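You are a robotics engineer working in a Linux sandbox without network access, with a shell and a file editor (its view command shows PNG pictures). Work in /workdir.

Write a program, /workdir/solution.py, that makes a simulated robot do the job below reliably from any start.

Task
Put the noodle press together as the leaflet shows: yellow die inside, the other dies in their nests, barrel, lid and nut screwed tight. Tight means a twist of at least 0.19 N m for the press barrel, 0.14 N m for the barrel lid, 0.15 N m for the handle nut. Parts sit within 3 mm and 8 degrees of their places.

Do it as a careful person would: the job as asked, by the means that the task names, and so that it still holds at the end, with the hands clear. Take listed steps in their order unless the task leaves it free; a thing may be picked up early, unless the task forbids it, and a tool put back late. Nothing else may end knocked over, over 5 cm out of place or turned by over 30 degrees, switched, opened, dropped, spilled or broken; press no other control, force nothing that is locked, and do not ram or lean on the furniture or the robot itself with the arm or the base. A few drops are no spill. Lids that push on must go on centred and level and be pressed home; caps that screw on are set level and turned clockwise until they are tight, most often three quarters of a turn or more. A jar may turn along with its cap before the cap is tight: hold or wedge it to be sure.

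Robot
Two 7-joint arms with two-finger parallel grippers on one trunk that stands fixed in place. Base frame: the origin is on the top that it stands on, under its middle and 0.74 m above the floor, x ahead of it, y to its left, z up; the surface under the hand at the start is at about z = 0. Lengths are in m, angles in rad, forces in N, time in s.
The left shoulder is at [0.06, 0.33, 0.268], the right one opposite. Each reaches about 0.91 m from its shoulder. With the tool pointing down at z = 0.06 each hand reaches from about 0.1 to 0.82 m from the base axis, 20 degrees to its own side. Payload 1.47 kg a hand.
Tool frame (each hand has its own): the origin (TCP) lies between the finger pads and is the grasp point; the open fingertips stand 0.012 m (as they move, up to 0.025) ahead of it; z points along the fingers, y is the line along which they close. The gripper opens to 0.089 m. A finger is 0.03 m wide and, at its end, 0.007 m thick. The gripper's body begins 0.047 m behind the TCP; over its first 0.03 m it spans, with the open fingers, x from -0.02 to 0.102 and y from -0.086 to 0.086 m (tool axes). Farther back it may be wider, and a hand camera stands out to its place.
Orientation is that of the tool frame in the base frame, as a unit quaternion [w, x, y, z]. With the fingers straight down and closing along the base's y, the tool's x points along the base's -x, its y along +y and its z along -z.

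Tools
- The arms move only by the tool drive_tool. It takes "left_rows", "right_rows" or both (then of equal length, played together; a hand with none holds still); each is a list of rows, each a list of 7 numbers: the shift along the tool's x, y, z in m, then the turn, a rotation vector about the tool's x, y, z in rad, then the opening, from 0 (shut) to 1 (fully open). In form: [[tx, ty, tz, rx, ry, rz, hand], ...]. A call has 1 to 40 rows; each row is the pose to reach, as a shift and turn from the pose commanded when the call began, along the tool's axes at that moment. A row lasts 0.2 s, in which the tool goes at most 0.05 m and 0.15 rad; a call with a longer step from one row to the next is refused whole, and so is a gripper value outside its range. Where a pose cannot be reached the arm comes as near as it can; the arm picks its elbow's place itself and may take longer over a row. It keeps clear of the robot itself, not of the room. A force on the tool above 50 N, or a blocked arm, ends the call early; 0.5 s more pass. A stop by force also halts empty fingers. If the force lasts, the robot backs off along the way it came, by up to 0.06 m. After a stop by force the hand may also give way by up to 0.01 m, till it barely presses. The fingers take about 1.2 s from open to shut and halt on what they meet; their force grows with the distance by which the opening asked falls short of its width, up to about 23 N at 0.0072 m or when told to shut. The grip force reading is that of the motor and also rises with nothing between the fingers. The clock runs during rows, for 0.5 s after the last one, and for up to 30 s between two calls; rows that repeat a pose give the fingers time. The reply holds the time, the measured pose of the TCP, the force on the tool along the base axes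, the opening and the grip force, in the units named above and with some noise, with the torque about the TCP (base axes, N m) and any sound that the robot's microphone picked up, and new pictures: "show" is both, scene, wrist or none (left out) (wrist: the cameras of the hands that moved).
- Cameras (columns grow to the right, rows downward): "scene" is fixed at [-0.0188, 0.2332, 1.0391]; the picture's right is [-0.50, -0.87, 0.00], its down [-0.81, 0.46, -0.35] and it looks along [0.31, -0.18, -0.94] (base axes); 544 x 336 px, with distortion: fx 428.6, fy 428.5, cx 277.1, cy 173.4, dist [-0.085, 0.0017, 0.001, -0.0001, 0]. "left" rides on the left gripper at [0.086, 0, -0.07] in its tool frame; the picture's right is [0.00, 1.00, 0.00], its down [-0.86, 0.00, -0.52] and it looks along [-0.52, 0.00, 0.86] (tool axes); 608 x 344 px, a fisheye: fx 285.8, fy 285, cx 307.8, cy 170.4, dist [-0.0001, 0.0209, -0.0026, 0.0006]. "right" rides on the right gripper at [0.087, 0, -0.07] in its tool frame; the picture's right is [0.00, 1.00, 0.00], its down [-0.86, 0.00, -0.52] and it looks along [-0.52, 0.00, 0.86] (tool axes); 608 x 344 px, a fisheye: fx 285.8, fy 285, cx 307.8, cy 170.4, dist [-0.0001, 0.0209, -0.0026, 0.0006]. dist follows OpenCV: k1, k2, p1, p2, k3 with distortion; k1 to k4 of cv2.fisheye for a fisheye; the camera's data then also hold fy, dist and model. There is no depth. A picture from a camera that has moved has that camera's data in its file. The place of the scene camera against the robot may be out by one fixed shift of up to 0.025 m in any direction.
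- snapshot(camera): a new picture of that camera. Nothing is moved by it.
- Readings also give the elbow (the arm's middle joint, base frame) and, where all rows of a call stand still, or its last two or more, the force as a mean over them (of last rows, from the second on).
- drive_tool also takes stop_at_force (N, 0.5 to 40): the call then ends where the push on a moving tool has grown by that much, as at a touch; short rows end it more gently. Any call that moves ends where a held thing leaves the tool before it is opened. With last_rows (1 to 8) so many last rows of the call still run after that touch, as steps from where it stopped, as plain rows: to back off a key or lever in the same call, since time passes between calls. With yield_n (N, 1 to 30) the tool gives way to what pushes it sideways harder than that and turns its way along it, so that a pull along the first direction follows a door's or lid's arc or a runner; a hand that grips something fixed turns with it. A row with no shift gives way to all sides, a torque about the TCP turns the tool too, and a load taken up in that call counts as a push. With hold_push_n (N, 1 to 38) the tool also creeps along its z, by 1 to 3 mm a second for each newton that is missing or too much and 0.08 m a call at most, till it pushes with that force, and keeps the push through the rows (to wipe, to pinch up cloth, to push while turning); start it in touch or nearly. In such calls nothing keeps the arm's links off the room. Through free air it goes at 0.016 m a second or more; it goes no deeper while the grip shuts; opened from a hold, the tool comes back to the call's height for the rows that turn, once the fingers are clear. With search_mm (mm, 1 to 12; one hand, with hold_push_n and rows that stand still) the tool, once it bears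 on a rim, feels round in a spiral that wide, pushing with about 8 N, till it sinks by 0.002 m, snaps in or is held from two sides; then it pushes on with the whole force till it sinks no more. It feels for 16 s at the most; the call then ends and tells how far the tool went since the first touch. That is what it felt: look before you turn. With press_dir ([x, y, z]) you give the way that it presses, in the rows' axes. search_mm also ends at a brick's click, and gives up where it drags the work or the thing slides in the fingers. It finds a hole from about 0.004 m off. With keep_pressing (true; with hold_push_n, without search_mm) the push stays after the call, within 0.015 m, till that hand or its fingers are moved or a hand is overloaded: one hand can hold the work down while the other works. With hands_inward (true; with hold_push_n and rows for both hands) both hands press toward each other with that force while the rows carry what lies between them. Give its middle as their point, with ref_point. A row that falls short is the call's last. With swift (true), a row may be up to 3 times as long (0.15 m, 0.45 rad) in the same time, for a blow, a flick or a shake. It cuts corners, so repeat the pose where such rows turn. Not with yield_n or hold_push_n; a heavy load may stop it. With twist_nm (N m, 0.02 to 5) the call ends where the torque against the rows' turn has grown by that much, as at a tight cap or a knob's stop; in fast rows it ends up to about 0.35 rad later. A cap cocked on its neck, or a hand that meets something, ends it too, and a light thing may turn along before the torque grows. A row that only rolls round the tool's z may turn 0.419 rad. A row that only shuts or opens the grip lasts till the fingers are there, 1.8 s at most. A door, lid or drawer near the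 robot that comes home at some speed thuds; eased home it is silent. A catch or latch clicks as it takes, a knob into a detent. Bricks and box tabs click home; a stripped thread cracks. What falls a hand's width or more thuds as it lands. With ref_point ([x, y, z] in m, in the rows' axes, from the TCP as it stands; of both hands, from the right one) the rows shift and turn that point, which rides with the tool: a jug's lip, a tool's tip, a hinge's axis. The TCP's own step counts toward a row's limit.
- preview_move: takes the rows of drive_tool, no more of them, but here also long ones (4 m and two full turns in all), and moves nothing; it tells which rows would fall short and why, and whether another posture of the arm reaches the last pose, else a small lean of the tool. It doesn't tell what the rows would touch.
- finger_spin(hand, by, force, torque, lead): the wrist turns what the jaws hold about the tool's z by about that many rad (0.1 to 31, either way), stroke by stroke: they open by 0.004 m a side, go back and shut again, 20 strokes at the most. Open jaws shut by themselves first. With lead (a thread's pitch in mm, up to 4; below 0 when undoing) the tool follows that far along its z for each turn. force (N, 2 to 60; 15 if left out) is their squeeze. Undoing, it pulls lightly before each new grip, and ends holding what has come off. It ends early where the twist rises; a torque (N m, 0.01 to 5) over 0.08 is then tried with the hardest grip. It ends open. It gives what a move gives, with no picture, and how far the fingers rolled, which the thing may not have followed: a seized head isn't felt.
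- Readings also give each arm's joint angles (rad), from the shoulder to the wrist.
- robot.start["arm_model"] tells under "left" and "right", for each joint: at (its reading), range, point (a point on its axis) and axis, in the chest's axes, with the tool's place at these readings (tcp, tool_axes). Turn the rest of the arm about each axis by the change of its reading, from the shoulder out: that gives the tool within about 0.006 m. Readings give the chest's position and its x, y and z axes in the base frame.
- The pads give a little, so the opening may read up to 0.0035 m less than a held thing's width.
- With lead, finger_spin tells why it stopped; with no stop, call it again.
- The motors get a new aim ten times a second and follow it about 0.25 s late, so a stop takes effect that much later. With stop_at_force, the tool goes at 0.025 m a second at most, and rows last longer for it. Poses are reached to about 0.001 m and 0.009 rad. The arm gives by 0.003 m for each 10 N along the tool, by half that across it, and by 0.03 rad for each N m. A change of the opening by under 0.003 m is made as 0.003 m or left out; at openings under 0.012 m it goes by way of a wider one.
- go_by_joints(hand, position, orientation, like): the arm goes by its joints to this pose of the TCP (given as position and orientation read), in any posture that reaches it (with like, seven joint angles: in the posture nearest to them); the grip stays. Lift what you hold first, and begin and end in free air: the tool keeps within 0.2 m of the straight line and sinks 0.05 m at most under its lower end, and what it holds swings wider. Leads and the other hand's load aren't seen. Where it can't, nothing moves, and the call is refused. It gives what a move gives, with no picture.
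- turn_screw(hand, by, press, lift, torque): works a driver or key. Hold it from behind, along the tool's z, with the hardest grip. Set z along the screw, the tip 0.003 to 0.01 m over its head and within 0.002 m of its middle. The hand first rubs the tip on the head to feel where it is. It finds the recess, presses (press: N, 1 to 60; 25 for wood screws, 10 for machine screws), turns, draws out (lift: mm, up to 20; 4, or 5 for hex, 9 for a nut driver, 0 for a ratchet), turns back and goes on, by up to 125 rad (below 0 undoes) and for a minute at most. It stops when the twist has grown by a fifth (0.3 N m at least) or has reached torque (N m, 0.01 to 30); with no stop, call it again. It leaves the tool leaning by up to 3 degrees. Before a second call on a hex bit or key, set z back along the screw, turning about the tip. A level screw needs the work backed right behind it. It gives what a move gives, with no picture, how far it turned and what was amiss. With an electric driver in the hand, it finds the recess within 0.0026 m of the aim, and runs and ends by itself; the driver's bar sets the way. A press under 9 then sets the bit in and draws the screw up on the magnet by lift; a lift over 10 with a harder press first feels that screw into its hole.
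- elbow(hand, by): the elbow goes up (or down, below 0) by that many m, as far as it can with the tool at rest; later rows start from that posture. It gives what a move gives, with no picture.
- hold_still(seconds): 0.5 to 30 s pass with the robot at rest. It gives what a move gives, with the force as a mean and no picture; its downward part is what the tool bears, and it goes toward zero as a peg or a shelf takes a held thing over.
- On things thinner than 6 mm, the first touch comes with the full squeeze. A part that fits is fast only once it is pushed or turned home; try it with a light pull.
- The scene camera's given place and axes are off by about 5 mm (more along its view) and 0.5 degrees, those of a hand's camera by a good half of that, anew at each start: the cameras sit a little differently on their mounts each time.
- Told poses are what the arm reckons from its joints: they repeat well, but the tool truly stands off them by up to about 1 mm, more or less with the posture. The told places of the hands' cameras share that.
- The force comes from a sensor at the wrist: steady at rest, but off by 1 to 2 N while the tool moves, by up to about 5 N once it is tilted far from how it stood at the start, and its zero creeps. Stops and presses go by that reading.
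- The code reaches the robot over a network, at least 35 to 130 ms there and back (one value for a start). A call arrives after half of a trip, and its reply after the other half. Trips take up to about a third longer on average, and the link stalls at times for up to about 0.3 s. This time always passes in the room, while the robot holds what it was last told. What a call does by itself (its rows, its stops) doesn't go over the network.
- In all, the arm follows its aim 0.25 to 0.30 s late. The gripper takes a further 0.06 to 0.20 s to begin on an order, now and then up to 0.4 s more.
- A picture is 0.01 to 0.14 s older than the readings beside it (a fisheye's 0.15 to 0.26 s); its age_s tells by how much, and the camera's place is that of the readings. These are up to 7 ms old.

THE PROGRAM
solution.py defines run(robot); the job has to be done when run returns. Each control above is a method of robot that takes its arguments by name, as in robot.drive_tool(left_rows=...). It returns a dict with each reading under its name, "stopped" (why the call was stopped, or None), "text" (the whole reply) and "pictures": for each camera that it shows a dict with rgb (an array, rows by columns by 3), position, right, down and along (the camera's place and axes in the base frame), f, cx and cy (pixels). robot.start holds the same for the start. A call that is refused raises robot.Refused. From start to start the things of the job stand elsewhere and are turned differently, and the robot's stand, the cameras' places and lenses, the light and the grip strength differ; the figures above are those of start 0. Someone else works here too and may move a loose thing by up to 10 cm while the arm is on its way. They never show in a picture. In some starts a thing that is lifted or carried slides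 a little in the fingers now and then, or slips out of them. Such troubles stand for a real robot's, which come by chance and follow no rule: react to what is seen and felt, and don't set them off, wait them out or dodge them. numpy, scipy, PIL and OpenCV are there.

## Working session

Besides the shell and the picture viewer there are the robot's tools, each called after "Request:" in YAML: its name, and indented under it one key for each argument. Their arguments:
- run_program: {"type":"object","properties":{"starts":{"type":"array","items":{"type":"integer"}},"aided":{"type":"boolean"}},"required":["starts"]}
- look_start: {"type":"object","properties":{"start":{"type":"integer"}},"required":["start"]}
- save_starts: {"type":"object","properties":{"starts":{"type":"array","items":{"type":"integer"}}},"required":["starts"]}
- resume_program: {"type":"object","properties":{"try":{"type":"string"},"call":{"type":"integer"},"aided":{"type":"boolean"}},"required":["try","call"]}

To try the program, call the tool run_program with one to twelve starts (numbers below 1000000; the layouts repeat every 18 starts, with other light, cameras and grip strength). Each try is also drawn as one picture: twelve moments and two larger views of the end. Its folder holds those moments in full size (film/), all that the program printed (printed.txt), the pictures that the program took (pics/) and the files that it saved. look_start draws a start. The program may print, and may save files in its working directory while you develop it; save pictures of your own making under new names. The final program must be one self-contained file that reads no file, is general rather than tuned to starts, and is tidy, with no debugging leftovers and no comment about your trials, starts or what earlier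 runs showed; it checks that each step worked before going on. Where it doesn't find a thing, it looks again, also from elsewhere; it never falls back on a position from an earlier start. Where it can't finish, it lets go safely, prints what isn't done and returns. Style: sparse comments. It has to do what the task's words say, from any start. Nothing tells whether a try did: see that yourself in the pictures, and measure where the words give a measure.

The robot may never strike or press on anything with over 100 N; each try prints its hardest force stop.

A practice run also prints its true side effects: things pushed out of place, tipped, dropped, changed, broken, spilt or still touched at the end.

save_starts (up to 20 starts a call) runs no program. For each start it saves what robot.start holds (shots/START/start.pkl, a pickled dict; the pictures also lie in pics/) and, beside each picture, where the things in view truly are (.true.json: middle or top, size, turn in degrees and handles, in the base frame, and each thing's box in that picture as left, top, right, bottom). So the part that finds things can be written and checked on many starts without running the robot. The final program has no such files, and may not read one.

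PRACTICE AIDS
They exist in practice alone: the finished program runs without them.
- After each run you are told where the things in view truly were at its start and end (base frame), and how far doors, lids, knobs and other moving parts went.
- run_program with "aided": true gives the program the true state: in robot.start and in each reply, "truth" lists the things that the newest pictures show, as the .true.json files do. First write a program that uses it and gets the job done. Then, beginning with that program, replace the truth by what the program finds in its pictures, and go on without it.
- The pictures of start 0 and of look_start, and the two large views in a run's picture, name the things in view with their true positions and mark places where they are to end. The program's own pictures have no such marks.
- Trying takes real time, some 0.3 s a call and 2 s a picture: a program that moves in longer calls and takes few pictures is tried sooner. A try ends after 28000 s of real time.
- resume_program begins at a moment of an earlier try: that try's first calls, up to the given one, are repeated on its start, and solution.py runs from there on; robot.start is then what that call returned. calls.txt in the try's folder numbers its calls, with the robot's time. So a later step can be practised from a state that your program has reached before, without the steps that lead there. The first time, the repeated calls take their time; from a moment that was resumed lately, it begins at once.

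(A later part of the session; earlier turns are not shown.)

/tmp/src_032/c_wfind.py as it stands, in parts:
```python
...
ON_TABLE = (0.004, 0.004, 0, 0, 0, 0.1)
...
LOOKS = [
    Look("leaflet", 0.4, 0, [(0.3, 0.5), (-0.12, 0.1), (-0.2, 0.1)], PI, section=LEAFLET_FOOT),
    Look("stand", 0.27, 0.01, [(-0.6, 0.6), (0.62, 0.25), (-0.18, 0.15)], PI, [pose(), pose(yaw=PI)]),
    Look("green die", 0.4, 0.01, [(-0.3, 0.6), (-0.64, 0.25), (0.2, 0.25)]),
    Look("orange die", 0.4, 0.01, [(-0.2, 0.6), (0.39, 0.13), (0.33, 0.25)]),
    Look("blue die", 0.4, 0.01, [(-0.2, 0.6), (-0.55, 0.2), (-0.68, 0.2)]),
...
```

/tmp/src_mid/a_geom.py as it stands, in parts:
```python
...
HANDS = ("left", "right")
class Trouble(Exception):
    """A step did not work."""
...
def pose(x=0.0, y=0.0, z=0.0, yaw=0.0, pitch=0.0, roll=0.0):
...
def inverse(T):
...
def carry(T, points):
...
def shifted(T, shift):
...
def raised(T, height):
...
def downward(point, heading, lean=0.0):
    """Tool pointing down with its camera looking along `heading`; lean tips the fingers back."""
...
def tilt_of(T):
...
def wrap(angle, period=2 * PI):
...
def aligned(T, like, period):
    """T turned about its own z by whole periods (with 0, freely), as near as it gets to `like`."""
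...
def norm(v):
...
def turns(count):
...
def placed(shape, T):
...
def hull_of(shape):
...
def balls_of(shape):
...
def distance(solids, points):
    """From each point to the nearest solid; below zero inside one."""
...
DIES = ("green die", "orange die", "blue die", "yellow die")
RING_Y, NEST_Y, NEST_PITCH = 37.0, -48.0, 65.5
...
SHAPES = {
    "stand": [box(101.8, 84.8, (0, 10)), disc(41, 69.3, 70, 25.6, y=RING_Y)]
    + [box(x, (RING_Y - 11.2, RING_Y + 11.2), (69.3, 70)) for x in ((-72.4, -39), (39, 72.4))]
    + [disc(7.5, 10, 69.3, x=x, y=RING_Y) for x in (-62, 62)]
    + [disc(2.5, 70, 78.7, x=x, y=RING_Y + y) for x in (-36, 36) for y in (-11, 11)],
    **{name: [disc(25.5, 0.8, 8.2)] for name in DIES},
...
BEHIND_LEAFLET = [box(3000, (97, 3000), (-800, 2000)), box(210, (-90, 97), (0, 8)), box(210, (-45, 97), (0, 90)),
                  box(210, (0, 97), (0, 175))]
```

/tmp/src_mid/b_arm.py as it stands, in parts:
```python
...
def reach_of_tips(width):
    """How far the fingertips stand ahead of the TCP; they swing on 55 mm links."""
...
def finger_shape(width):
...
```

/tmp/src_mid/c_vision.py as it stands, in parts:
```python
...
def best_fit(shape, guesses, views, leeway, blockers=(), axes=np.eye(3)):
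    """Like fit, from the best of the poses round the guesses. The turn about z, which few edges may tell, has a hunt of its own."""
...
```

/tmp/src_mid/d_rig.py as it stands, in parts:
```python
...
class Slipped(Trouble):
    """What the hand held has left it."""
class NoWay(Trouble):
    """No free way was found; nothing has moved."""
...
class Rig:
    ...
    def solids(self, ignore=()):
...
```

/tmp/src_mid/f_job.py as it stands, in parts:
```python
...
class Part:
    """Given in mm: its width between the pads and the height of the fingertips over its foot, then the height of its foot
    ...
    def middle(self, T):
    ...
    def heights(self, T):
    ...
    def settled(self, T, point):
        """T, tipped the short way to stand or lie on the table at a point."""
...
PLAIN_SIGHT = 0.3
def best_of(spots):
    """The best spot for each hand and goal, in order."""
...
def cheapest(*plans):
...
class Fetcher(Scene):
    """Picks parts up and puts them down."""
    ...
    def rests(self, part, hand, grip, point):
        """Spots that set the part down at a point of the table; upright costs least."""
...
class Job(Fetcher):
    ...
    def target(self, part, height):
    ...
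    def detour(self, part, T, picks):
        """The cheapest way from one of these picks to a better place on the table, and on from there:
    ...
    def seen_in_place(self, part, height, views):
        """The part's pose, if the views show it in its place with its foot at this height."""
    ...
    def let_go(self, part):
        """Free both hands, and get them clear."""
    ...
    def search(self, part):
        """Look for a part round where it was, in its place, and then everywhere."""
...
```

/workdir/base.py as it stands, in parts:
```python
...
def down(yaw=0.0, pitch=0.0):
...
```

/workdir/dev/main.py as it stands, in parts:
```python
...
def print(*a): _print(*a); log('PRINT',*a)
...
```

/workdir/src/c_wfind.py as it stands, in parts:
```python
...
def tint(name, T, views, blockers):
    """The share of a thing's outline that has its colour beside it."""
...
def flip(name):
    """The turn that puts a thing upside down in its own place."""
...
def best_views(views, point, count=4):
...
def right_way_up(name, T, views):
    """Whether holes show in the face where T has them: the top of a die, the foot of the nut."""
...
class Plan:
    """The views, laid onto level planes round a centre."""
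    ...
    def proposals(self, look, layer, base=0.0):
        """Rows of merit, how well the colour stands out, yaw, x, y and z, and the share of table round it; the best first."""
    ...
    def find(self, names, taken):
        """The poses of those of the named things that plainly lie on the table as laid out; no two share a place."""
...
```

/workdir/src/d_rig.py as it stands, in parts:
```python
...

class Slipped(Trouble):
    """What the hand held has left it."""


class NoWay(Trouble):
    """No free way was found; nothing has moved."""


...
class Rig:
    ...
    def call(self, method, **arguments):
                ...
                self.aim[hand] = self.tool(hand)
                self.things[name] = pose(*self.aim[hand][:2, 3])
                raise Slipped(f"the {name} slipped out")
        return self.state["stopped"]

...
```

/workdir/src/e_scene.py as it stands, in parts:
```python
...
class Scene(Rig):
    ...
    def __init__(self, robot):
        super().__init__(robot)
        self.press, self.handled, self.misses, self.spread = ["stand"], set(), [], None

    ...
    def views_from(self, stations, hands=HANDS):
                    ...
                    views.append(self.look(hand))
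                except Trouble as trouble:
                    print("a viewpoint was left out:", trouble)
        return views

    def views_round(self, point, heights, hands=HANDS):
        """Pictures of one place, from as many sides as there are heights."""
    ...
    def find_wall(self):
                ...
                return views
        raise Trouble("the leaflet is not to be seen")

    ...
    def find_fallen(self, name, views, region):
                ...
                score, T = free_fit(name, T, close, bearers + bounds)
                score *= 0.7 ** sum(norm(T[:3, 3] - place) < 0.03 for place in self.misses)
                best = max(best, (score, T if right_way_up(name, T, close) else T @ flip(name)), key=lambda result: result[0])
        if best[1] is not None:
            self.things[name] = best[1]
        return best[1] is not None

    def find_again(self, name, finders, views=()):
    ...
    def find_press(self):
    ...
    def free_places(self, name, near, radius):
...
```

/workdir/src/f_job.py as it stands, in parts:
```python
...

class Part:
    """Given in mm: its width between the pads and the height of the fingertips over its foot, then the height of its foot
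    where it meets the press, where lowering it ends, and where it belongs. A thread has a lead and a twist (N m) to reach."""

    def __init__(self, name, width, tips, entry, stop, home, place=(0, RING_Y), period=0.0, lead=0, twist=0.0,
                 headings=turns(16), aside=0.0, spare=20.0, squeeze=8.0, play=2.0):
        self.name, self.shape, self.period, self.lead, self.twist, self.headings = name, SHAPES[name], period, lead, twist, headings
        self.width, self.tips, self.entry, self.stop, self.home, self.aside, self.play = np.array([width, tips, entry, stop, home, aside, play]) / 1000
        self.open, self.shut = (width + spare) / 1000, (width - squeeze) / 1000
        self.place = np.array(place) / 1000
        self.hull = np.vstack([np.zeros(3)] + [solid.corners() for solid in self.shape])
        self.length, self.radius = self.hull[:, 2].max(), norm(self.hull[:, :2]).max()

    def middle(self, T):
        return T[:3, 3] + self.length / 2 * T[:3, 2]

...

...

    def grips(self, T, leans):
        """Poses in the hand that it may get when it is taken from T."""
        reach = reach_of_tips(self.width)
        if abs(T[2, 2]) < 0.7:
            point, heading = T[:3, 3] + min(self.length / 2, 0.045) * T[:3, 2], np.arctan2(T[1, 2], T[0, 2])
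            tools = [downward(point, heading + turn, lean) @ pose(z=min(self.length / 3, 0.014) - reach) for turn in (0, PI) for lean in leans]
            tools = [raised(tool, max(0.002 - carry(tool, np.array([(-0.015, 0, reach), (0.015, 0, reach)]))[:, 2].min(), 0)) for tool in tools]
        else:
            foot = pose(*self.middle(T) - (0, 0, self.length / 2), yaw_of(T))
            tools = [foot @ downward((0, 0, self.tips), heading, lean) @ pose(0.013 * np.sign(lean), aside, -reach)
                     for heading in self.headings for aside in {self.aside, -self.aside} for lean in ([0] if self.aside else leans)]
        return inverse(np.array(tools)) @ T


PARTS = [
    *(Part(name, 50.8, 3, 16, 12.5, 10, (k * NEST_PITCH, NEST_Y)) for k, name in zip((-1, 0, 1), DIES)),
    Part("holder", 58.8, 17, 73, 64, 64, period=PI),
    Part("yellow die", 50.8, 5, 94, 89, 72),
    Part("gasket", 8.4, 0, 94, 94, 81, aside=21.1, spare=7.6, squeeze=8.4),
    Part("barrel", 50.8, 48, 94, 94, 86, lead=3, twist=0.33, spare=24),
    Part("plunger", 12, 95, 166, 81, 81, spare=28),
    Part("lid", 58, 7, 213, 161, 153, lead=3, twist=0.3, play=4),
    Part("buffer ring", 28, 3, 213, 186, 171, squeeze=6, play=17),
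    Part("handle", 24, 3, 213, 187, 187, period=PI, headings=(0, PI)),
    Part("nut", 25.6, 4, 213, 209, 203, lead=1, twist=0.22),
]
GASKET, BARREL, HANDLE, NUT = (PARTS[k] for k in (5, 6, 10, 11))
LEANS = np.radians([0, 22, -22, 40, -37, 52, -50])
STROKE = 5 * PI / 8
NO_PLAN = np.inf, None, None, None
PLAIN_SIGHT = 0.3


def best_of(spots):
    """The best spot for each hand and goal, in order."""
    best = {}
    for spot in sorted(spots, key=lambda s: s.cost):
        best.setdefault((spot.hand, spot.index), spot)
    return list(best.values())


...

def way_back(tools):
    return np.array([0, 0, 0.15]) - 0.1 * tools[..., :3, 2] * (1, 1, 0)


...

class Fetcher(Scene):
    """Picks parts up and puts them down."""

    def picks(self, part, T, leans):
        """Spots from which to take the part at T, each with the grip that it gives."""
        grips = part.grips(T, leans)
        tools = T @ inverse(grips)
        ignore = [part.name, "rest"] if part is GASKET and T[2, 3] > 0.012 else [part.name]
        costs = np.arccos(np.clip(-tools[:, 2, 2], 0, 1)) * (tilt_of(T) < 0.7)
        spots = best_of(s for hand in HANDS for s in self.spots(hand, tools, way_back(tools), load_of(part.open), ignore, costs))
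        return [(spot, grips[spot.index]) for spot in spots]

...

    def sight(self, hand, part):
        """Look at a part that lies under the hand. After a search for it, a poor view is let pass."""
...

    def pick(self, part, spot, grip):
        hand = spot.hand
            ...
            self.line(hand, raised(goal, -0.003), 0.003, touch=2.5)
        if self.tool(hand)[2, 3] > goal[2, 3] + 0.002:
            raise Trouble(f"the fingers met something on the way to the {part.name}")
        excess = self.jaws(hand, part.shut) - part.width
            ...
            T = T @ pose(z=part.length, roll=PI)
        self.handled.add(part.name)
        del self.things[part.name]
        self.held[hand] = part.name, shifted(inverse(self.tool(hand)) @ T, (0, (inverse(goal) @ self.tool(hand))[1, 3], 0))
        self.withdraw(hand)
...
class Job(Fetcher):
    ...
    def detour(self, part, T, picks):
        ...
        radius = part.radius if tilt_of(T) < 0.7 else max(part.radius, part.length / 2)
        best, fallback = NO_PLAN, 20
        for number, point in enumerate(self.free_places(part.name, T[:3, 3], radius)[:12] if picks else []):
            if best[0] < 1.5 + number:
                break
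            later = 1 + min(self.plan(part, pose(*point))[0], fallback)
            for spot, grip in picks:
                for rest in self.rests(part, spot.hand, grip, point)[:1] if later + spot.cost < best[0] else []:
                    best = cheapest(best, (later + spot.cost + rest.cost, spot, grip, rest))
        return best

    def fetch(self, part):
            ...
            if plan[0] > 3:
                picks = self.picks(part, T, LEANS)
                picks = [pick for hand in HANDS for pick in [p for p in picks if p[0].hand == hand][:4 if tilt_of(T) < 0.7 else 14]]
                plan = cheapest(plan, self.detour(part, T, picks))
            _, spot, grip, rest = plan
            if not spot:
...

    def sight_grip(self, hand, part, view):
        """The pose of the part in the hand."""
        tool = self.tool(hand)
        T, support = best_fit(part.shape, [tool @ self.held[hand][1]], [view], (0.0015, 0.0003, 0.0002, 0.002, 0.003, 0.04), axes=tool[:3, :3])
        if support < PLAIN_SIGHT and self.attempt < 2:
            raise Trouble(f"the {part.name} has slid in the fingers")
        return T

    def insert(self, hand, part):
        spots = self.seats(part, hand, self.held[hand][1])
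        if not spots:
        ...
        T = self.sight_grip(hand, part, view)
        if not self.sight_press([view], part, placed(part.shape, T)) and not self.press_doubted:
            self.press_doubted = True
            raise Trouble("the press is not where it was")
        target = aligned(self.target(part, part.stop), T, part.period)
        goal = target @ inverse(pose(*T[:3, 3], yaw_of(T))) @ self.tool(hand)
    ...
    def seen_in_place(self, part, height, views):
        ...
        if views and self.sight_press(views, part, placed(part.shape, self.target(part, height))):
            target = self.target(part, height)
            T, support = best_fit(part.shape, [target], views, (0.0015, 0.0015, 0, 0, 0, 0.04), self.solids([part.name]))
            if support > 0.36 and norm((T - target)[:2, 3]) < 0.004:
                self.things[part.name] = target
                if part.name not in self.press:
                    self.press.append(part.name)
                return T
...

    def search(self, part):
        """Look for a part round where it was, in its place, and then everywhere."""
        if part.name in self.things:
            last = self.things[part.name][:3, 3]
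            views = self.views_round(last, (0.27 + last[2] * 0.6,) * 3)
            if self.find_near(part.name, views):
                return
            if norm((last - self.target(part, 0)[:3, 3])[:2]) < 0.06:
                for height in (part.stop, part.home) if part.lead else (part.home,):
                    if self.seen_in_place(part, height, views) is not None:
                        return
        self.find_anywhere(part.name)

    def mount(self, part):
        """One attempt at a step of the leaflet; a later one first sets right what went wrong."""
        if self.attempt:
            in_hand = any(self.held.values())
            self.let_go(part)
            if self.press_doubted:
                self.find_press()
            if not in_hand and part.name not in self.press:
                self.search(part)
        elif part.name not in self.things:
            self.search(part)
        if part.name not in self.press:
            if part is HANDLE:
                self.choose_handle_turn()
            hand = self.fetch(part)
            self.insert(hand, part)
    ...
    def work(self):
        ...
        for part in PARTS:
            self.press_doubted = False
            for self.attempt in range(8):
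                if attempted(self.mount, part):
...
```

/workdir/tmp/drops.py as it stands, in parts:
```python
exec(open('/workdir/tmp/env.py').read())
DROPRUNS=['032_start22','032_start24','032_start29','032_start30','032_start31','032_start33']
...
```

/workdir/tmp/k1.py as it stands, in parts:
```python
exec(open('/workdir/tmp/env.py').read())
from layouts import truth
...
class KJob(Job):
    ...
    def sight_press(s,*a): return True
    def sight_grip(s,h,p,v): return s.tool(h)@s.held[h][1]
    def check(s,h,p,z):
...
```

```bash
cd /workdir && export OMP_NUM_THREADS=1 && cat > tmp/ed.py <<'EOF'
def sub(path, old, new):
    path='/workdir/'+path; s=open(path).read(); assert s.count(old)==1, (path, s.count(old), old[:70]); open(path,'w').write(s.replace(old,new))
def between(path, a, b, new):
    path='/workdir/'+path; s=open(path).read(); i=s.index(a); j=s.index(b,i+1) if b else len(s); open(path,'w').write(s[:i]+new+s[j:])
A,V,W,D,E,F=('src/'+n+'.py' for n in('a_geom','c_vision','c_wfind','d_rig','e_scene','f_job'))
EOF
python - <<'EOF'
exec(open('/workdir/tmp/ed.py').read())
between(F,'class Part:','    def middle(','''class Part:
    """Given in mm: its width between the pads and the height of the fingertips over its foot, then the height of its foot
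    where it meets the press, where lowering it ends, and where it belongs. A thread has a lead and a twist (N m) to reach.
    `shows` is the least score of a sighting in its place."""

    def __init__(self, name, width, tips, entry, stop, home, place=(0, RING_Y), period=0.0, lead=0, twist=0.0,
                 headings=turns(16), aside=0.0, spare=14.0, squeeze=8.0, play=2.0, shows=0.2):
        self.name, self.shape, self.hull, self.place = name, SHAPES[name], hull_of(SHAPES[name]), np.array(place) / 1000
        self.period, self.lead, self.twist, self.headings, self.shows = period, lead, twist, headings, shows
        self.width, self.tips, self.entry, self.stop, self.home = np.array([width, tips, entry, stop, home]) / 1000
        self.aside, self.play, self.open, self.shut = np.array([aside, play, width + spare, width - squeeze]) / 1000
        self.length, self.radius = self.hull[:, 2].max(), norm(self.hull[:, :2]).max()

''')
between(F,'    def grips(self','def best_of(','''    def grips(self, T, leans):
        """Poses in the hand that it may get when it is taken from T."""
        reach, on_its_side = reach_of_tips(self.width), abs(T[2, 2]) < 0.7
        if on_its_side:
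            point, heading = T[:3, 3] + min(self.length / 2, 0.045) * T[:3, 2], np.arctan2(T[1, 2], T[0, 2])
            tools = [downward(point, heading + turn, lean) @ pose(z=min(self.length / 3, 0.014) - reach)
                     for turn in (0, PI) for lean in leans]
        else:
            foot = T if T[2, 2] > 0 else T @ flip(self.name)
            tips = self.tips if T[2, 2] > 0 else min(self.tips, self.length / 2 - 0.002)
            tools = [foot @ downward((0, 0, tips), heading, lean) @ pose(0.013 * np.sign(lean), aside, -reach)
                     for heading in self.headings for aside in {self.aside, -self.aside} for lean in ([0] if self.aside else leans)]
        fingers = placed(finger_shape(self.width + 0.008), pose(z=reach - reach_of_tips(self.width + 0.008)))
        too_low = np.maximum(0.002 * on_its_side - carry(np.array(tools), hull_of(fingers))[..., 2].min(1), 0)
        grips = inverse(shifted(np.array(tools), np.outer(too_low, (0, 0, 1)))) @ T
        balls = balls_of(fingers)
        astride = (distance(self.shape, carry(inverse(grips), balls[:, :3])) > balls[:, 3] - 0.002).all(1)
        return grips[(astride | bool(self.aside)) & ((too_low < 0.002) | on_its_side)]


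PARTS = [
    *(Part(name, 50.8, 3, 16, 12.5, 10, (k * NEST_PITCH, NEST_Y)) for k, name in zip((-1, 0, 1), DIES)),
    Part("holder", 58.8, 17, 73, 64, 64, period=PI),
    Part("yellow die", 50.8, 3, 94, 91, 72, shows=0.1),
    Part("gasket", 8.4, 0, 94, 94, 81, aside=21.1, spare=7.6, squeeze=8.4, shows=0.1),
    Part("barrel", 50.8, 48, 94, 94, 86, lead=3, twist=0.33, spare=24),
    Part("plunger", 12, 95, 166, 81, 81, spare=28),
    Part("lid", 58, 7, 213, 161, 153, lead=3, twist=0.3, spare=18, play=4, shows=0.31),
    Part("buffer ring", 28, 3, 213, 186, 171, squeeze=6, play=17),
    Part("handle", 24, 3, 213, 187, 187, period=PI, headings=(0, PI)),
    Part("nut", 25.6, 4, 213, 209, 203, lead=1, twist=0.22, spare=18),
]
GASKET, BARREL, HANDLE, NUT = (PARTS[k] for k in (5, 6, 10, 11))
LEANS = np.radians([0, 22, -22, 40, -37, 52, -50])
STROKE = 5 * PI / 8
NO_PLAN = np.inf, None, None, None


''')
sub(F,'''def way_back(tools):''','''def turns_left(grip):
    """The quarter turns from upright that are left at best when a part held at `grip` is put down."""
    return np.ceil((np.arccos(np.clip(-grip[2, 2], -1, 1)) - 1.05) / (PI / 2))


def way_back(tools):''')
sub(F,'''        grips = part.grips(T, leans)
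        tools = T @ inverse(grips)
''','''        grips = part.grips(T, leans)
        if not len(grips):
            return []
        tools = T @ inverse(grips)
''')
between(F,'    def sight(self','    def pick(self','''    def doubt(self, message, times):
        """A poor sight ends the attempt, but only so many times in a step."""
        if self.doubts.count(message) < times:
            self.doubts.append(message)
            raise Trouble(message)

    def sight(self, hand, part):
        """Look at a part that lies under the hand."""
        before, views = self.things[part.name], [self.look(hand)]
        T, support = best_fit(part.shape, [before], views, ON_TABLE, self.solids([part.name]))
        if support < PLAIN_SIGHT:
            self.doubt(f"the {part.name} is not where it was", 2)
        else:
            self.things[part.name] = aligned(T, before, part.period)
            if part.name in self.handled and abs(T[2, 2]) > 0.7 and not right_way_up(part.name, T, views):
                self.doubt(f"the {part.name} lies the other way up", 2)
        return self.things[part.name]

''')
sub(F,"goal[2, 3] + 0.002:\n            raise Trouble(f\"the fingers met","goal[2, 3] + 0.003:\n            raise Trouble(f\"the fingers met")
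sub(F,'''        self.handled.add(part.name)
        del''','''        self.handled.add(part.name)
        self.tried.clear()
        del''')
sub(F,'''class Fetcher(Scene):
    """Picks parts up and puts them down."""
''','''class Fetcher(Scene):
    """Picks parts up and puts them down."""

    def __init__(self, robot):
        super().__init__(robot)
        self.doubts = []
''')
sub(F,'''        best, fallback = NO_PLAN, 20
        for number, point in enumerate(self.free_places(part.name, T[:3, 3], radius)[:12] if picks else []):
            if best[0] < 1.5 + number:
                break
            later = 1 + min(self.plan(part, pose(*point))[0], fallback)
            for spot, grip in picks:
                for rest in self.rests(part, spot.hand, grip, point)[:1] if later + spot.cost < best[0] else []:
                    best = cheapest(best, (later + spot.cost + rest.cost, spot, grip, rest))
        return best
''','''        picks = sorted(((spot.cost + 4 * turns_left(grip), spot, grip) for spot, grip in picks), key=lambda pick: pick[0])
        picks = [pick for hand in HANDS for pick in [p for p in picks if p[1].hand == hand][:6]]
        best = NO_PLAN
        for number, point in enumerate(self.free_places(part.name, T[:3, 3], radius)[:12] if picks else []):
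            if best[0] < cheapest(*picks)[0] + 1.5 + number:
                break
            later = 1 + min(self.plan(part, pose(*point))[0], 20)
            for least, spot, grip in picks:
                for rest in self.rests(part, spot.hand, grip, point)[:1] if later + least < best[0] else []:
                    best = cheapest(best, (later + spot.cost + rest.cost, spot, grip, rest))
        return best
''')
sub(F,'''                picks = self.picks(part, T, LEANS)
                picks = [pick for hand in HANDS for pick in [p for p in picks if p[0].hand == hand][:4 if tilt_of(T) < 0.7 else 14]]
                plan = cheapest(plan, self.detour(part, T, picks))
''','''                plan = cheapest(plan, self.detour(part, T, self.picks(part, T, LEANS)))
''')
between(F,'    def sight_grip(self','    def insert(self','''    def sight_grip(self, hand, part, view):
        """The pose of the part in a hand that points down; one view says little of its height."""
        tool = self.tool(hand)
        held = tool @ self.held[hand][1]
        T, support = best_fit(part.shape, [held], [view], (0.001, 0.0003, 0.002, 0.002, 0.003, 0.04), axes=tool[:3, :3])
        if support < PLAIN_SIGHT:
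            self.doubt(f"the {part.name} has slid in the fingers", 2)
        return raised(T, (held - T)[2, 3])

''')
sub(F,'''        if not self.sight_press([view], part, placed(part.shape, T)) and not self.press_doubted:
            self.press_doubted = True
            raise Trouble("the press is not where it was")
''','''        if not self.sight_press([view], part, placed(part.shape, T)):
            self.doubt(PRESS_MOVED, 1)
''')
sub(F,'NO_PLAN = np.inf, None, None, None\n','NO_PLAN = np.inf, None, None, None\nPRESS_MOVED = "the press is not where it was"\n')
sub(F,'''            target = self.target(part, height)
            T, support = best_fit(part.shape, [target], views, (0.0015, 0.0015, 0, 0, 0, 0.04), self.solids([part.name]))
            if support > 0.36 and norm((T - target)[:2, 3]) < 0.004:
''','''            target, blockers = self.target(part, height), self.solids([part.name])
            T, support = best_fit(part.shape, [target], views, (0.0015, 0.0015, 0, 0, 0, 0.04), blockers)
            if support * np.sqrt(tint(part.name, T, views, blockers)) > part.shows and norm((T - target)[:2, 3]) < 0.005:
''')
between(F,'    def search(self','        if part.name not in self.press:\n            if part is HANDLE','''    def search(self, part):
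        """Look for a part in its place, round where it was, and then everywhere."""
        name, views = part.name, []
        if name in self.things:
            last, place = self.things[name][:3, 3], self.target(part, part.home + part.length)[:3, 3]
            if name in self.handled and norm((last - place)[:2]) < 0.1:
                views = self.views_round(place, (max(place[2], part.entry) + 0.11,) * 3)
                for height in (part.stop, part.home) if part.lead else (part.home,):
                    if self.seen_in_place(part, height, views) is not None:
                        return
            views += self.views_round(last, (0.27 + last[2] / 2,) * 4)
        untouched = name not in self.handled and self.attempt < 3
        self.find_again(name, [self.find_moved] * untouched + [self.find_fallen], views)
        T = self.things[name]
        if part.heights(T).min() < 0.004 and abs(wrap(tilt_of(T), PI / 2)) < 0.1:
            self.things[name] = part.settled(T, part.middle(T))

    def mount(self, part):
        """One attempt at a step of the leaflet; a later one first sets right what went wrong."""
        in_hand = any(self.held.values())
        if self.attempt:
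            self.let_go(part)
        if PRESS_MOVED in self.doubts[-1:]:
            self.find_press()
            self.doubts.append(None)
        if part.name not in self.things or self.attempt and not in_hand and part.name not in self.press:
            self.search(part)
''')
sub(F,'''            self.press_doubted = False
            for self.attempt in range(8):''','''            self.doubts, self.tried = [], []
            for self.attempt in range(12):''')
sub(F,'''    except Trouble as trouble:
        print(trouble)
        return False''','''    except (Trouble, ValueError) as trouble:
        print(trouble)
        return False''')
sub(E,'self.misses, self.spread','self.tried, self.spread')
sub(E,'0.7 ** sum(norm(T[:3, 3] - place) < 0.03 for place in self.misses)','0.8 ** sum(norm(visited[-1] - place) < 0.02 for place in self.tried)')
sub(E,'''            self.things[name] = best[1]
''','''            self.things[name] = best[1]
            self.tried.append(carry(best[1], hull_of(SHAPES[name])).mean(0))
''')
sub(D,'''                self.things[name] = pose(*self.aim[hand][:2, 3])
''','''                fall = self.aim[hand][:3, 3] * np.linspace((1, 1, 0), (1, 1, 1), 50)
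                self.things[name] = pose(*fall[(distance(self.solids(["leaflet"]), fall) < 0.01) | (fall[:, 2] == 0)][-1])
''')
between(D,'class Slipped(','class NoWay(','')
sub(D,'raise Slipped(','raise Trouble(')
EOF
sed -i 's/^    def sight_grip(s,h,p,v): return s.tool(h)@s.held\[h\]\[1\]/&/' tmp/k1.py; timeout 550 python tmp/k1.py 0 2 8 10 13 14 16 17
```

```text
0 64s n=342 green:r0.4 @0.6 orange:r0.3 @1.0 blue:r1.0/22 >0.2[0.37 0.24] blue:r0.3 @0.7 holder:l0.2 @0.5 yellow:r0.3 @0.9 gasket:l0.6 @2.7 barrel:l0.6/52 >0.4[ 0.28 -0.24] barrel:l0.1 @0.1 plunger:l0.0 @0.5 lid:l0.9/22 >0.2[ 0.28 -0.27] lid:l0.2 @0.5 buffer:r1.0/22 >0.5[ 0.16 -0.03] buffer:l0.4 @0.5 hold l0.9+0.4 15 handle:l0.3 @1.1 nut:l0.3 @0.5 hold l0.9+0.5 15
2 63s n=311 green:l0.3 @0.6 orange:r0.4 @1.8 blue:l0.3 @0.6 holder:l0.2 @0.7 yellow:l1.1 @0.9 gasket:l0.2 @2.7 barrel:r0.5/52 >0.3[ 0.46 -0.27] barrel:r0.1 @0.9 plunger:r1.1/37 >0.1[ 0.43 -0.27] plunger:r0.1 @1.0 lid:l0.3 @0.4 buffer:r0.4 @0.9 hold l0.9+0.7 105 handle:r0.6 @1.4 nut:r0.3 @0.8 hold l0.9+0.8 -255 [route 5s] [route 5s]
8 44s n=305 green:l0.5 @0.7 orange:r0.3 @1.0 blue:l0.3 @0.7 holder:l1.0/22 >0.2[0.34 0.51] holder:l0.4 @0.5 yellow:r0.3 @0.9 gasket:r0.6 @2.7 barrel:r0.4/52 >0.3[ 0.46 -0.08] barrel:l0.0 @0.1 plunger:r0.2 @0.5 lid:r0.4 @0.5 buffer:l0.3 @0.6 hold l0.7+0.4 180 handle:l0.9 @0.9 nut:l0.3 @0.5 hold l0.7+0.5 180
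10 56s n=320 green:r0.6 @0.6 orange:l0.5 @1.2 blue:l1.0/22 >0.3[0.37 0.45] blue:l0.5 @0.7 holder:l1.4/37 >0.3[0.37 0.48] holder:l0.3 @0.5 yellow:l0.3 @1.0 gasket:l0.4 @2.8 barrel:l0.3/22 >4.2[ 0.16 -0.  ] barrel:l0.2/22 >4.2[ 0.16 -0.  ] barrel:l0.2/22 >4.2[ 0.16 -0.  ] barrel:l0.2/22 >4.2[ 0.16 -0.  ] barrel:l0.2/22 >4.2[ 0.16 -0.  ] !!barrel: no hand gets at the barrel!! plunger:l0.0 @0.5 lid:l0.2 @0.5 buffer:r0.3 @0.6 hold l0.8+0.5 300 handle:l0.5 @0.9 nut:l0.3 @0.5 hold l0.8+0.6 300
13 43s n=316 green:r0.3 @0.6 orange:r1.8 @1.0 blue:r0.3 @0.7 holder:l0.6 @0.4 yellow:r0.3 @0.9 gasket:l0.2 @2.7 barrel:l0.2 >4.1[ 0.43 -0.21] barrel:l0.2/22 >1.1[ 0.43 -0.2 ] barrel:l0.1 @0.1 plunger:r0.0 @0.5 lid:l0.2 @0.4 buffer:l0.4 @0.5 hold r0.7+0.4 180 handle:r0.4 @0.8 nut:l0.3 @0.5 hold r0.7+0.5 180
14 74s n=340 green:l0.7 @0.6 [route 8s] orange:l0.6 @1.0 blue:r0.8/22 >0.2[0.19 0.03] blue:l0.6 @0.6 holder:l0.4 @0.4 yellow:l0.6 @0.9 gasket:r0.2 @3.3 barrel:l0.6/40 >2.7[ 0.36 -0.  ] barrel:l0.1 @0.1 plunger:r0.0 @0.8 lid:r0.2 @0.8 buffer:r0.5 @0.8 hold r0.9+0.4 45 handle:r0.3 @1.4 nut:r1.1 @0.7 hold r0.8+0.8 45
16 48s n=275 green:r0.3 @0.6 orange:l0.6 @1.2 blue:l0.3 @0.7 holder:l1.3/37 >0.3[0.37 0.39] holder:l0.5 @0.5 yellow:l0.3 @0.9 gasket:l0.4 @2.7 barrel:l0.5/52 >0.2[ 0.16 -0.  ] barrel:r0.2 @0.2 plunger:l0.0 @0.5 lid:l0.2 @0.5 buffer:l0.3 @0.5 hold r0.7+0.4 180 handle:l0.4 @0.9 nut:l0.3 @0.5 hold r0.7+0.5 180
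no free way for the left arm
no free way for the right arm
no free way for the left arm
no free way for the right arm
17 104s n=317 green:l0.3 @0.6 orange:r0.3 @1.2 blue:r0.3 @0.7 holder:r0.2 @0.6 yellow:l0.5 @0.9 gasket:r0.2 @2.8 barrel:r0.9/37 >0.3[ 0.4  -0.39] barrel:r0.2 @0.1 plunger:r0.4 @0.6 lid:l0.2 @0.4 buffer:r1.4/22 >0.3[ 0.37 -0.45] buffer:r0.6 @0.6 hold r0.8+0.4 255 handle:r0.3 @1.2 nut:l4.5/37 >0.5[ 0.19 -0.03] nut:l0.4 @0.5 hold r0.8+0.5 255 [route 15s] [route 13s] [route 11s] [route 15s]
```

```bash
cd /workdir && export OMP_NUM_THREADS=1 && cat > tmp/k2.py <<'EOF'
import sys; K=int(sys.argv[1]); __name__='x'
exec(open('/workdir/tmp/k1.py').read())
j=KJob(K2(K)); j.k=K; j.out=[]; j.survey([])
for p in PARTS[:6]: j.things[p.name]=j.target(p,p.home)
T=j.things['barrel']; print(T[:3,3],T[:3,2],j.things['stand'][:3,3],len(BARREL.grips(T,LEANS)))
P=j.picks(BARREL,T,LEANS)
for s,g in P: print(s.hand,round(s.cost,1),'lean',np.degrees(np.arccos(-s.goal[2,2])).round(),'alpha',np.degrees(np.arccos(-g[2,2])).round(),turns_left(g))
for pt in j.free_places('barrel',T[:3,3],0.04)[:12]:
    print(pt.round(2),round(j.plan(BARREL,pose(*pt))[0],1),[(s.hand[0],int(np.degrees(np.arccos(-g[2,2]))),[round(r.cost,1) for r in j.rests(BARREL,s.hand,g,pt)[:1]]) for s,g in P if g[2,2]<-0.3])
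EOF
python tmp/k2.py 10 | sed 's/np.float64//g'
```

```text
[0.212 0.021 0.028] [-0.174  0.985  0.   ] [0.394 0.181 0.   ] 14
right 0.2 lean 0.0 alpha 90.0 1.0
left 0.3 lean 22.0 alpha 112.0 1.0
right 0.4 lean 0.0 alpha 90.0 1.0
right 0.4 lean 22.0 alpha 112.0 1.0
right 0.4 lean 22.0 alpha 112.0 1.0
left 0.5 lean 0.0 alpha 90.0 1.0
left 0.6 lean 0.0 alpha 90.0 1.0
left 0.6 lean 37.0 alpha 127.0 1.0
right 0.8 lean 22.0 alpha 68.0 1.0
right 0.9 lean 40.0 alpha 130.0 1.0
left 1.0 lean 40.0 alpha 130.0 1.0
right 1.1 lean 22.0 alpha 68.0 1.0
right 1.2 lean 37.0 alpha 127.0 1.0
left 1.2 lean 22.0 alpha 112.0 1.0
right 1.4 lean 52.0 alpha 142.0 1.0
left 1.5 lean 52.0 alpha 142.0 1.0
left 2.8 lean 22.0 alpha 68.0 1.0
[0.16 0.  ] 0.3 [('r', 68, [(0.8)]), ('r', 68, [(4.3)]), ('l', 68, [(0.8)])]
[0.25 0.06] 0.1 [('r', 68, [(0.8)]), ('r', 68, [(4.2)]), ('l', 68, [(0.8)])]
[ 0.22 -0.06] 0.2 [('r', 68, [(0.9)]), ('r', 68, [(4.3)]), ('l', 68, [(1.1)])]
[ 0.43 -0.12] 0.2 [('r', 68, [(0.8)]), ('r', 68, [(4.2)]), ('l', 68, [(0.9)])]
[0.46 0.  ] 0.1 [('r', 68, [(0.9)]), ('r', 68, [(4.2)]), ('l', 68, [(2.1)])]
[ 0.16 -0.12] 0.2 [('r', 68, [(0.9)]), ('r', 68, [(4.5)]), ('l', 68, [(0.9)])]
[0.16 0.09] 0.2 [('r', 68, [(0.8)]), ('r', 68, [(4.3)]), ('l', 68, [(0.8)])]
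[0.37 0.45] 0.4 [('r', 68, [(1.2)]), ('r', 68, []), ('l', 68, [(0.8)])]
[0.46 0.42] 0.2 [('r', 68, [(3.5)]), ('r', 68, []), ('l', 68, [(0.8)])]
[0.31 0.39] 0.9 [('r', 68, [(1.2)]), ('r', 68, [(4.1)]), ('l', 68, [(0.8)])]
[0.49 0.33] 0.2 [('r', 68, [(7.9)]), ('r', 68, [(4.4)]), ('l', 68, [(0.7)])]
[0.25 0.45] 2.2 [('r', 68, [(0.9)]), ('r', 68, [(4.4)]), ('l', 68, [(0.9)])]
```

```bash
cd /workdir && export OMP_NUM_THREADS=1 && python - <<'EOF'
exec(open('/workdir/tmp/ed.py').read())
between(F,'def turns_left(','def way_back(','''def lean_of(T):
    """How far z is from pointing down."""
    return PI - tilt_of(T)


''')
sub(F,'costs = np.arccos(np.clip(-tools[:, 2, 2], 0, 1)) * (tilt_of(T) < 0.7)','costs = [lean_of(grip) if tilt_of(T) < 0.7 else 3 * max(lean_of(grip) - 0.9, 0) for grip in grips]')
sub(F,'''        picks = sorted(((spot.cost + 4 * turns_left(grip), spot, grip) for spot, grip in picks), key=lambda pick: pick[0])
        picks = [pick for hand in HANDS for pick in [p for p in picks if p[1].hand == hand][:6]]
''','''        picks = [pick for hand in HANDS for pick in [p for p in picks if p[0].hand == hand][:6]]
''')
sub(F,'cheapest(*picks)[0] + 1.5 + number','min(spot.cost for spot, _ in picks) + 1.5 + number')
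sub(F,'for least, spot, grip in picks:','for spot, grip in picks:')
sub(F,'later + least < best[0]','later + spot.cost < best[0]')
sub(F,'"""Spots from which to take the part at T, each with the grip that it gives."""','"""Spots from which to take the part at T, each with the grip that it gives; grips from its top cost least."""')
EOF
timeout 550 python tmp/k1.py 0 2 10 13 14 9 5 | sed 's/ hold .*//; s/green.*gasket/…/'
```

```text
0 61s n=342 …:l0.6 @2.7 barrel:l0.6/52 >0.4[ 0.28 -0.24] barrel:l0.1 @0.1 plunger:l0.0 @0.5 lid:l0.9/22 >0.2[ 0.28 -0.27] lid:l0.2 @0.5 buffer:r1.0/22 >0.5[ 0.16 -0.03] buffer:l0.4 @0.5
2 59s n=312 …:l0.2 @2.7 barrel:r0.5/52 >0.3[ 0.46 -0.27] barrel:r0.1 @0.9 plunger:r1.1/37 >0.1[ 0.43 -0.27] plunger:r0.1 @1.0 lid:l0.3 @0.4 buffer:r0.4 @0.9
10 48s n=301 …:l0.4 @2.8 barrel:r1.7/22 >0.8[0.17 0.  ] barrel:r0.2 @0.1 plunger:l0.0 @0.5 lid:l0.2 @0.5 buffer:r0.3 @0.6
13 54s n=313 …:l0.2 @2.7 barrel:l1.4/22 >4.1[ 0.34 -0.21] barrel:l0.4/52 >0.3[ 0.37 -0.21] barrel:l0.0 @0.1 plunger:r0.0 @0.5 lid:l0.2 @0.4 buffer:l0.4 @0.5
14 70s n=345 …:r0.2 @3.3 barrel:r2.1/22 >0.7[ 0.38 -0.  ] barrel:l0.1 @0.1 plunger:r0.0 @0.8 lid:r0.2 @0.8 buffer:r0.5 @0.8
9 45s n=293 …:r0.7 @2.7 barrel:r0.5/52 >0.3[ 0.58 -0.21] barrel:r0.0 @0.1 plunger:r0.2 @0.5 lid:r0.2 @0.5 buffer:r1.2 @0.5
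5 59s n=369 …:l0.3 @2.8 barrel:r1.2/52 >0.3[ 0.32 -0.12] barrel:l0.0 @0.1 plunger:l0.1 @0.5 lid:l0.9/22 >0.2[ 0.31 -0.12] lid:l0.2 @0.5 buffer:l0.8/22 >0.3[ 0.31 -0.12] [route 10s] buffer:l0.3 @0.5
```

```bash
cd /workdir && export OMP_NUM_THREADS=1 && cat > tmp/f2.py <<'EOF'
exec(open('/workdir/tmp/env.py').read())
import sys
rows=[]
for run in sys.argv[1:]:
    r,V,M=loadm(run); S=[v for v in V if v.tag=='survey']; T=S[-1].truth; raw=S[-1].raw
    st=M[0]['things']; walls=placed(BEHIND_LEAFLET,st['leaflet']); taken=placed(SHAPES['stand'],st['stand'])+placed(SHAPES['leaflet'],st['leaflet'])+walls
    out=[]
    for look in LOOKS[2:]:
        mid=np.array(raw[look.name]['centre'])
        P=Plan(S,mid[:2],(0.13,0.13)); pr=P.proposals(look,P.lay(look.height,['table',look.name])); pr=pr[norm(pr[:,3:5]-mid[:2])<0.02]
        if not len(pr): out.append(0); continue
        _,c,yaw,x,y,_,tb=pr[0]; bv=best_views(S,np.array([x,y,look.height]))
        t,s=best_fit(look.shape,[pose(x,y,0,yaw)@v for v in look.variants],bv,ON_TABLE,taken)
        out.append(s*np.sqrt(c)/look.usual*(1 if tb>0.33 else -1))
    r.things={n:st[n] for n in('leaflet','stand')}; r.walls=walls
    miss=r.find([p.name for p in PARTS],S); PT={p.name:p for p in PARTS}
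    bad=[n for n,X in r.things.items() if n in PT and norm((PT[n].middle(X)-raw[n]['centre'])[:2])>0.005]
    if 'barrel' in r.things and abs(wrap(np.arctan2(r.things['barrel'][1,2],r.things['barrel'][0,2])-np.arctan2(st['barrel'][1,2],st['barrel'][0,2])))>0.2: bad.append('barrel turned')
    print(run[4:].ljust(8),len(S),' '.join(f'{x:5.2f}' for x in out),miss,bad,flush=True); rows.append(out)
print('           ',' '.join(l.name[:5].rjust(5) for l in LOOKS[2:])); print('median     ',' '.join(f'{x:5.2f}' for x in np.median(rows,0)))
EOF
(python tmp/f2.py 032_start22 032_start24 032_start29 032_start30 032_start31 032_start33 030_start0 030_start2 030_start3 > tmp/o1.txt 2>&1 &  python tmp/f2.py 031_start1 031_start14 031_start15 031_start17 031_start9 030_start4 030_start5 030_start6 029_start7 029_start8 > tmp/o2.txt 2>&1; wait); cat tmp/o1.txt tmp/o2.txt
```

```text
start22  31  1.10  1.09  1.44  1.04  1.21  0.82  0.56  0.91  0.89  0.97  0.67  0.40 ['handle'] []
start24  20  1.40  1.42  1.57  1.33  1.10  1.00  1.01  0.92  0.99  1.14  0.98  1.49 [] []
start29  31  1.20  1.13  1.29  0.97  1.10  1.11  0.74  0.91  1.08  0.81  0.85  0.86 [] []
start30  20  1.27  1.25  1.49  1.32  0.90  1.00  1.06  0.94  0.97  1.02  0.82  0.87 [] []
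start31  20  1.03  0.91  1.39  1.21  1.43  1.03  1.36  0.84  0.91  1.18  1.08  0.99 [] []
start33  20  1.20  0.89  1.38  1.28  1.23  0.83  1.01  0.99  0.81  1.13  0.83  0.84 [] []
start0   20  1.13  1.09  1.21  0.90  1.16  0.83  1.15  0.98  1.42  1.26  1.01  0.79 [] []
start2   20  1.30  1.04  1.55  1.23  1.07  0.74  1.06  0.86  0.82  1.04  1.07  1.03 [] []
start3   20  1.28  1.01  1.54  1.35  1.43  0.89  0.90  0.89  0.73  1.18  0.97  1.04 [] []
            green orang blue  yello gaske plung buffe   nut   lid holde barre handl
median       1.20  1.09  1.44  1.23  1.16  0.89  1.01  0.91  0.91  1.13  0.97  0.87
start1   20  1.23  1.32  1.33  1.07  0.99  1.19  1.15  0.94  1.24  1.01  1.05  1.47 [] []
start14  19  1.17  1.16  1.49  0.97  1.23  0.89  0.85  0.84  0.80  0.99  0.89  0.74 [] []
start15  20  1.47  0.91  1.76  1.40  1.33  1.10  0.94  0.96  0.77  1.02  0.97  1.20 [] []
start17  20  1.34  1.32  1.68  1.39  1.37  1.21  1.10  0.93  0.37  1.24  1.01  1.18 ['lid'] []
start9   20  1.02  1.24  1.41  1.20  1.38  0.97  1.02  0.83  1.02  1.24  0.76  0.98 [] []
start4   20  0.85  1.05  1.11  0.94  1.26  0.99  1.08  0.84  1.06  1.03  0.90  0.97 [] []
start5   20  1.11  1.21  1.51  0.92  1.30  0.86  0.94  0.76  1.00  0.92  0.86  0.78 [] []
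start6   20  1.32  1.08  1.52  1.23  1.20  0.97  1.17  0.99  1.09  1.18  1.01  1.38 [] []
start7   20  1.04  0.81  1.64  1.10  0.90  0.87  1.04  0.78  0.90  0.93  0.77  1.03 [] []
Traceback (most recent call last):
  File "/workdir/tmp/f2.py", line 6, in <module>
    st=M[0]['things']; walls=placed(BEHIND_LEAFLET,st['leaflet']); taken=placed(SHAPES['stand'],st['stand'])+placed(SHAPES['leaflet'],st['leaflet'])+walls
       ~^^^
IndexError: list index out of range
```

```bash
cd /workdir && export OMP_NUM_THREADS=1 && cat > tmp/g3.py <<'EOF'
exec(open('/workdir/tmp/env.py').read())
ims=[]
for run,name in (('031_start17','lid'),('032_start22','handle'),('032_start22','buffer ring')):
    r,V,M=loadm(run); S=[v for v in V if v.tag=='survey']; raw=S[-1].raw
    st=M[0]['things']; walls=placed(BEHIND_LEAFLET,st['leaflet']); taken=placed(SHAPES['stand'],st['stand'])+placed(SHAPES['leaflet'],st['leaflet'])+walls
    look=[l for l in LOOKS if l.name==name][0]; mid=np.array(raw[look.name]['centre'])
    P=Plan(S,mid[:2],(0.13,0.13)); pr=P.proposals(look,P.lay(look.height,['table',look.name])); print(pr[:3],mid); pr=pr[norm(pr[:,3:5]-mid[:2])<0.02]
    _,c,yaw,x,y,_,tb=pr[0]; bv=best_views(S,np.array([x,y,look.height]))
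    t,s=best_fit(look.shape,[pose(x,y,0,yaw)@v for v in look.variants],bv,ON_TABLE,taken); print(name,s,c,t[:3,3],[round(tint(name,t,[v],taken),2) for v in bv])
    for v in bv: ims.append(cv2.resize(np.ascontiguousarray(draw(v,[placed(look.shape,t)],k=4,blockers=taken,pad=12)),(280,240)))
sheet(ims,4)
EOF
python tmp/g3.py
```

```text
[[ 0.932  0.055  0.     0.144 -0.163  0.     0.495]
 [ 0.388  0.092  0.     0.156 -0.261  0.     0.59 ]
 [ 0.318  0.118  0.     0.084 -0.293  0.     0.418]] [ 0.144 -0.163  0.009]
lid 0.7131891233248827 0.055256180465221405 [ 0.143 -0.162  0.   ] [np.float64(0.57), np.float64(0.5), np.float64(0.53), np.float64(0.55)]
[[ 0.65   0.329 -1.519  0.472 -0.495  0.     0.591]
 [ 0.226  0.123 -1.632  0.585 -0.568  0.     0.733]
 [ 0.192  0.089 -1.632  0.547 -0.57   0.     0.684]] [ 0.472 -0.495  0.008]
handle 0.24310195917286917 0.32906973361968994 [ 0.471 -0.495 -0.   ] [np.float64(0.55), np.float64(0.56), np.float64(0.53), np.float64(0.69)]
[[ 0.885  0.308  0.     0.35  -0.419  0.     0.62 ]
 [ 0.826  0.395  0.     0.305 -0.307  0.     0.645]
 [ 0.152  0.083  0.     0.38  -0.489  0.     0.511]] [ 0.35  -0.419  0.006]
buffer ring 0.42263825431050706 0.30774110555648804 [ 0.349 -0.418  0.   ] [np.float64(0.23), np.float64(0.21), np.float64(0.52), np.float64(0.57)]
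```

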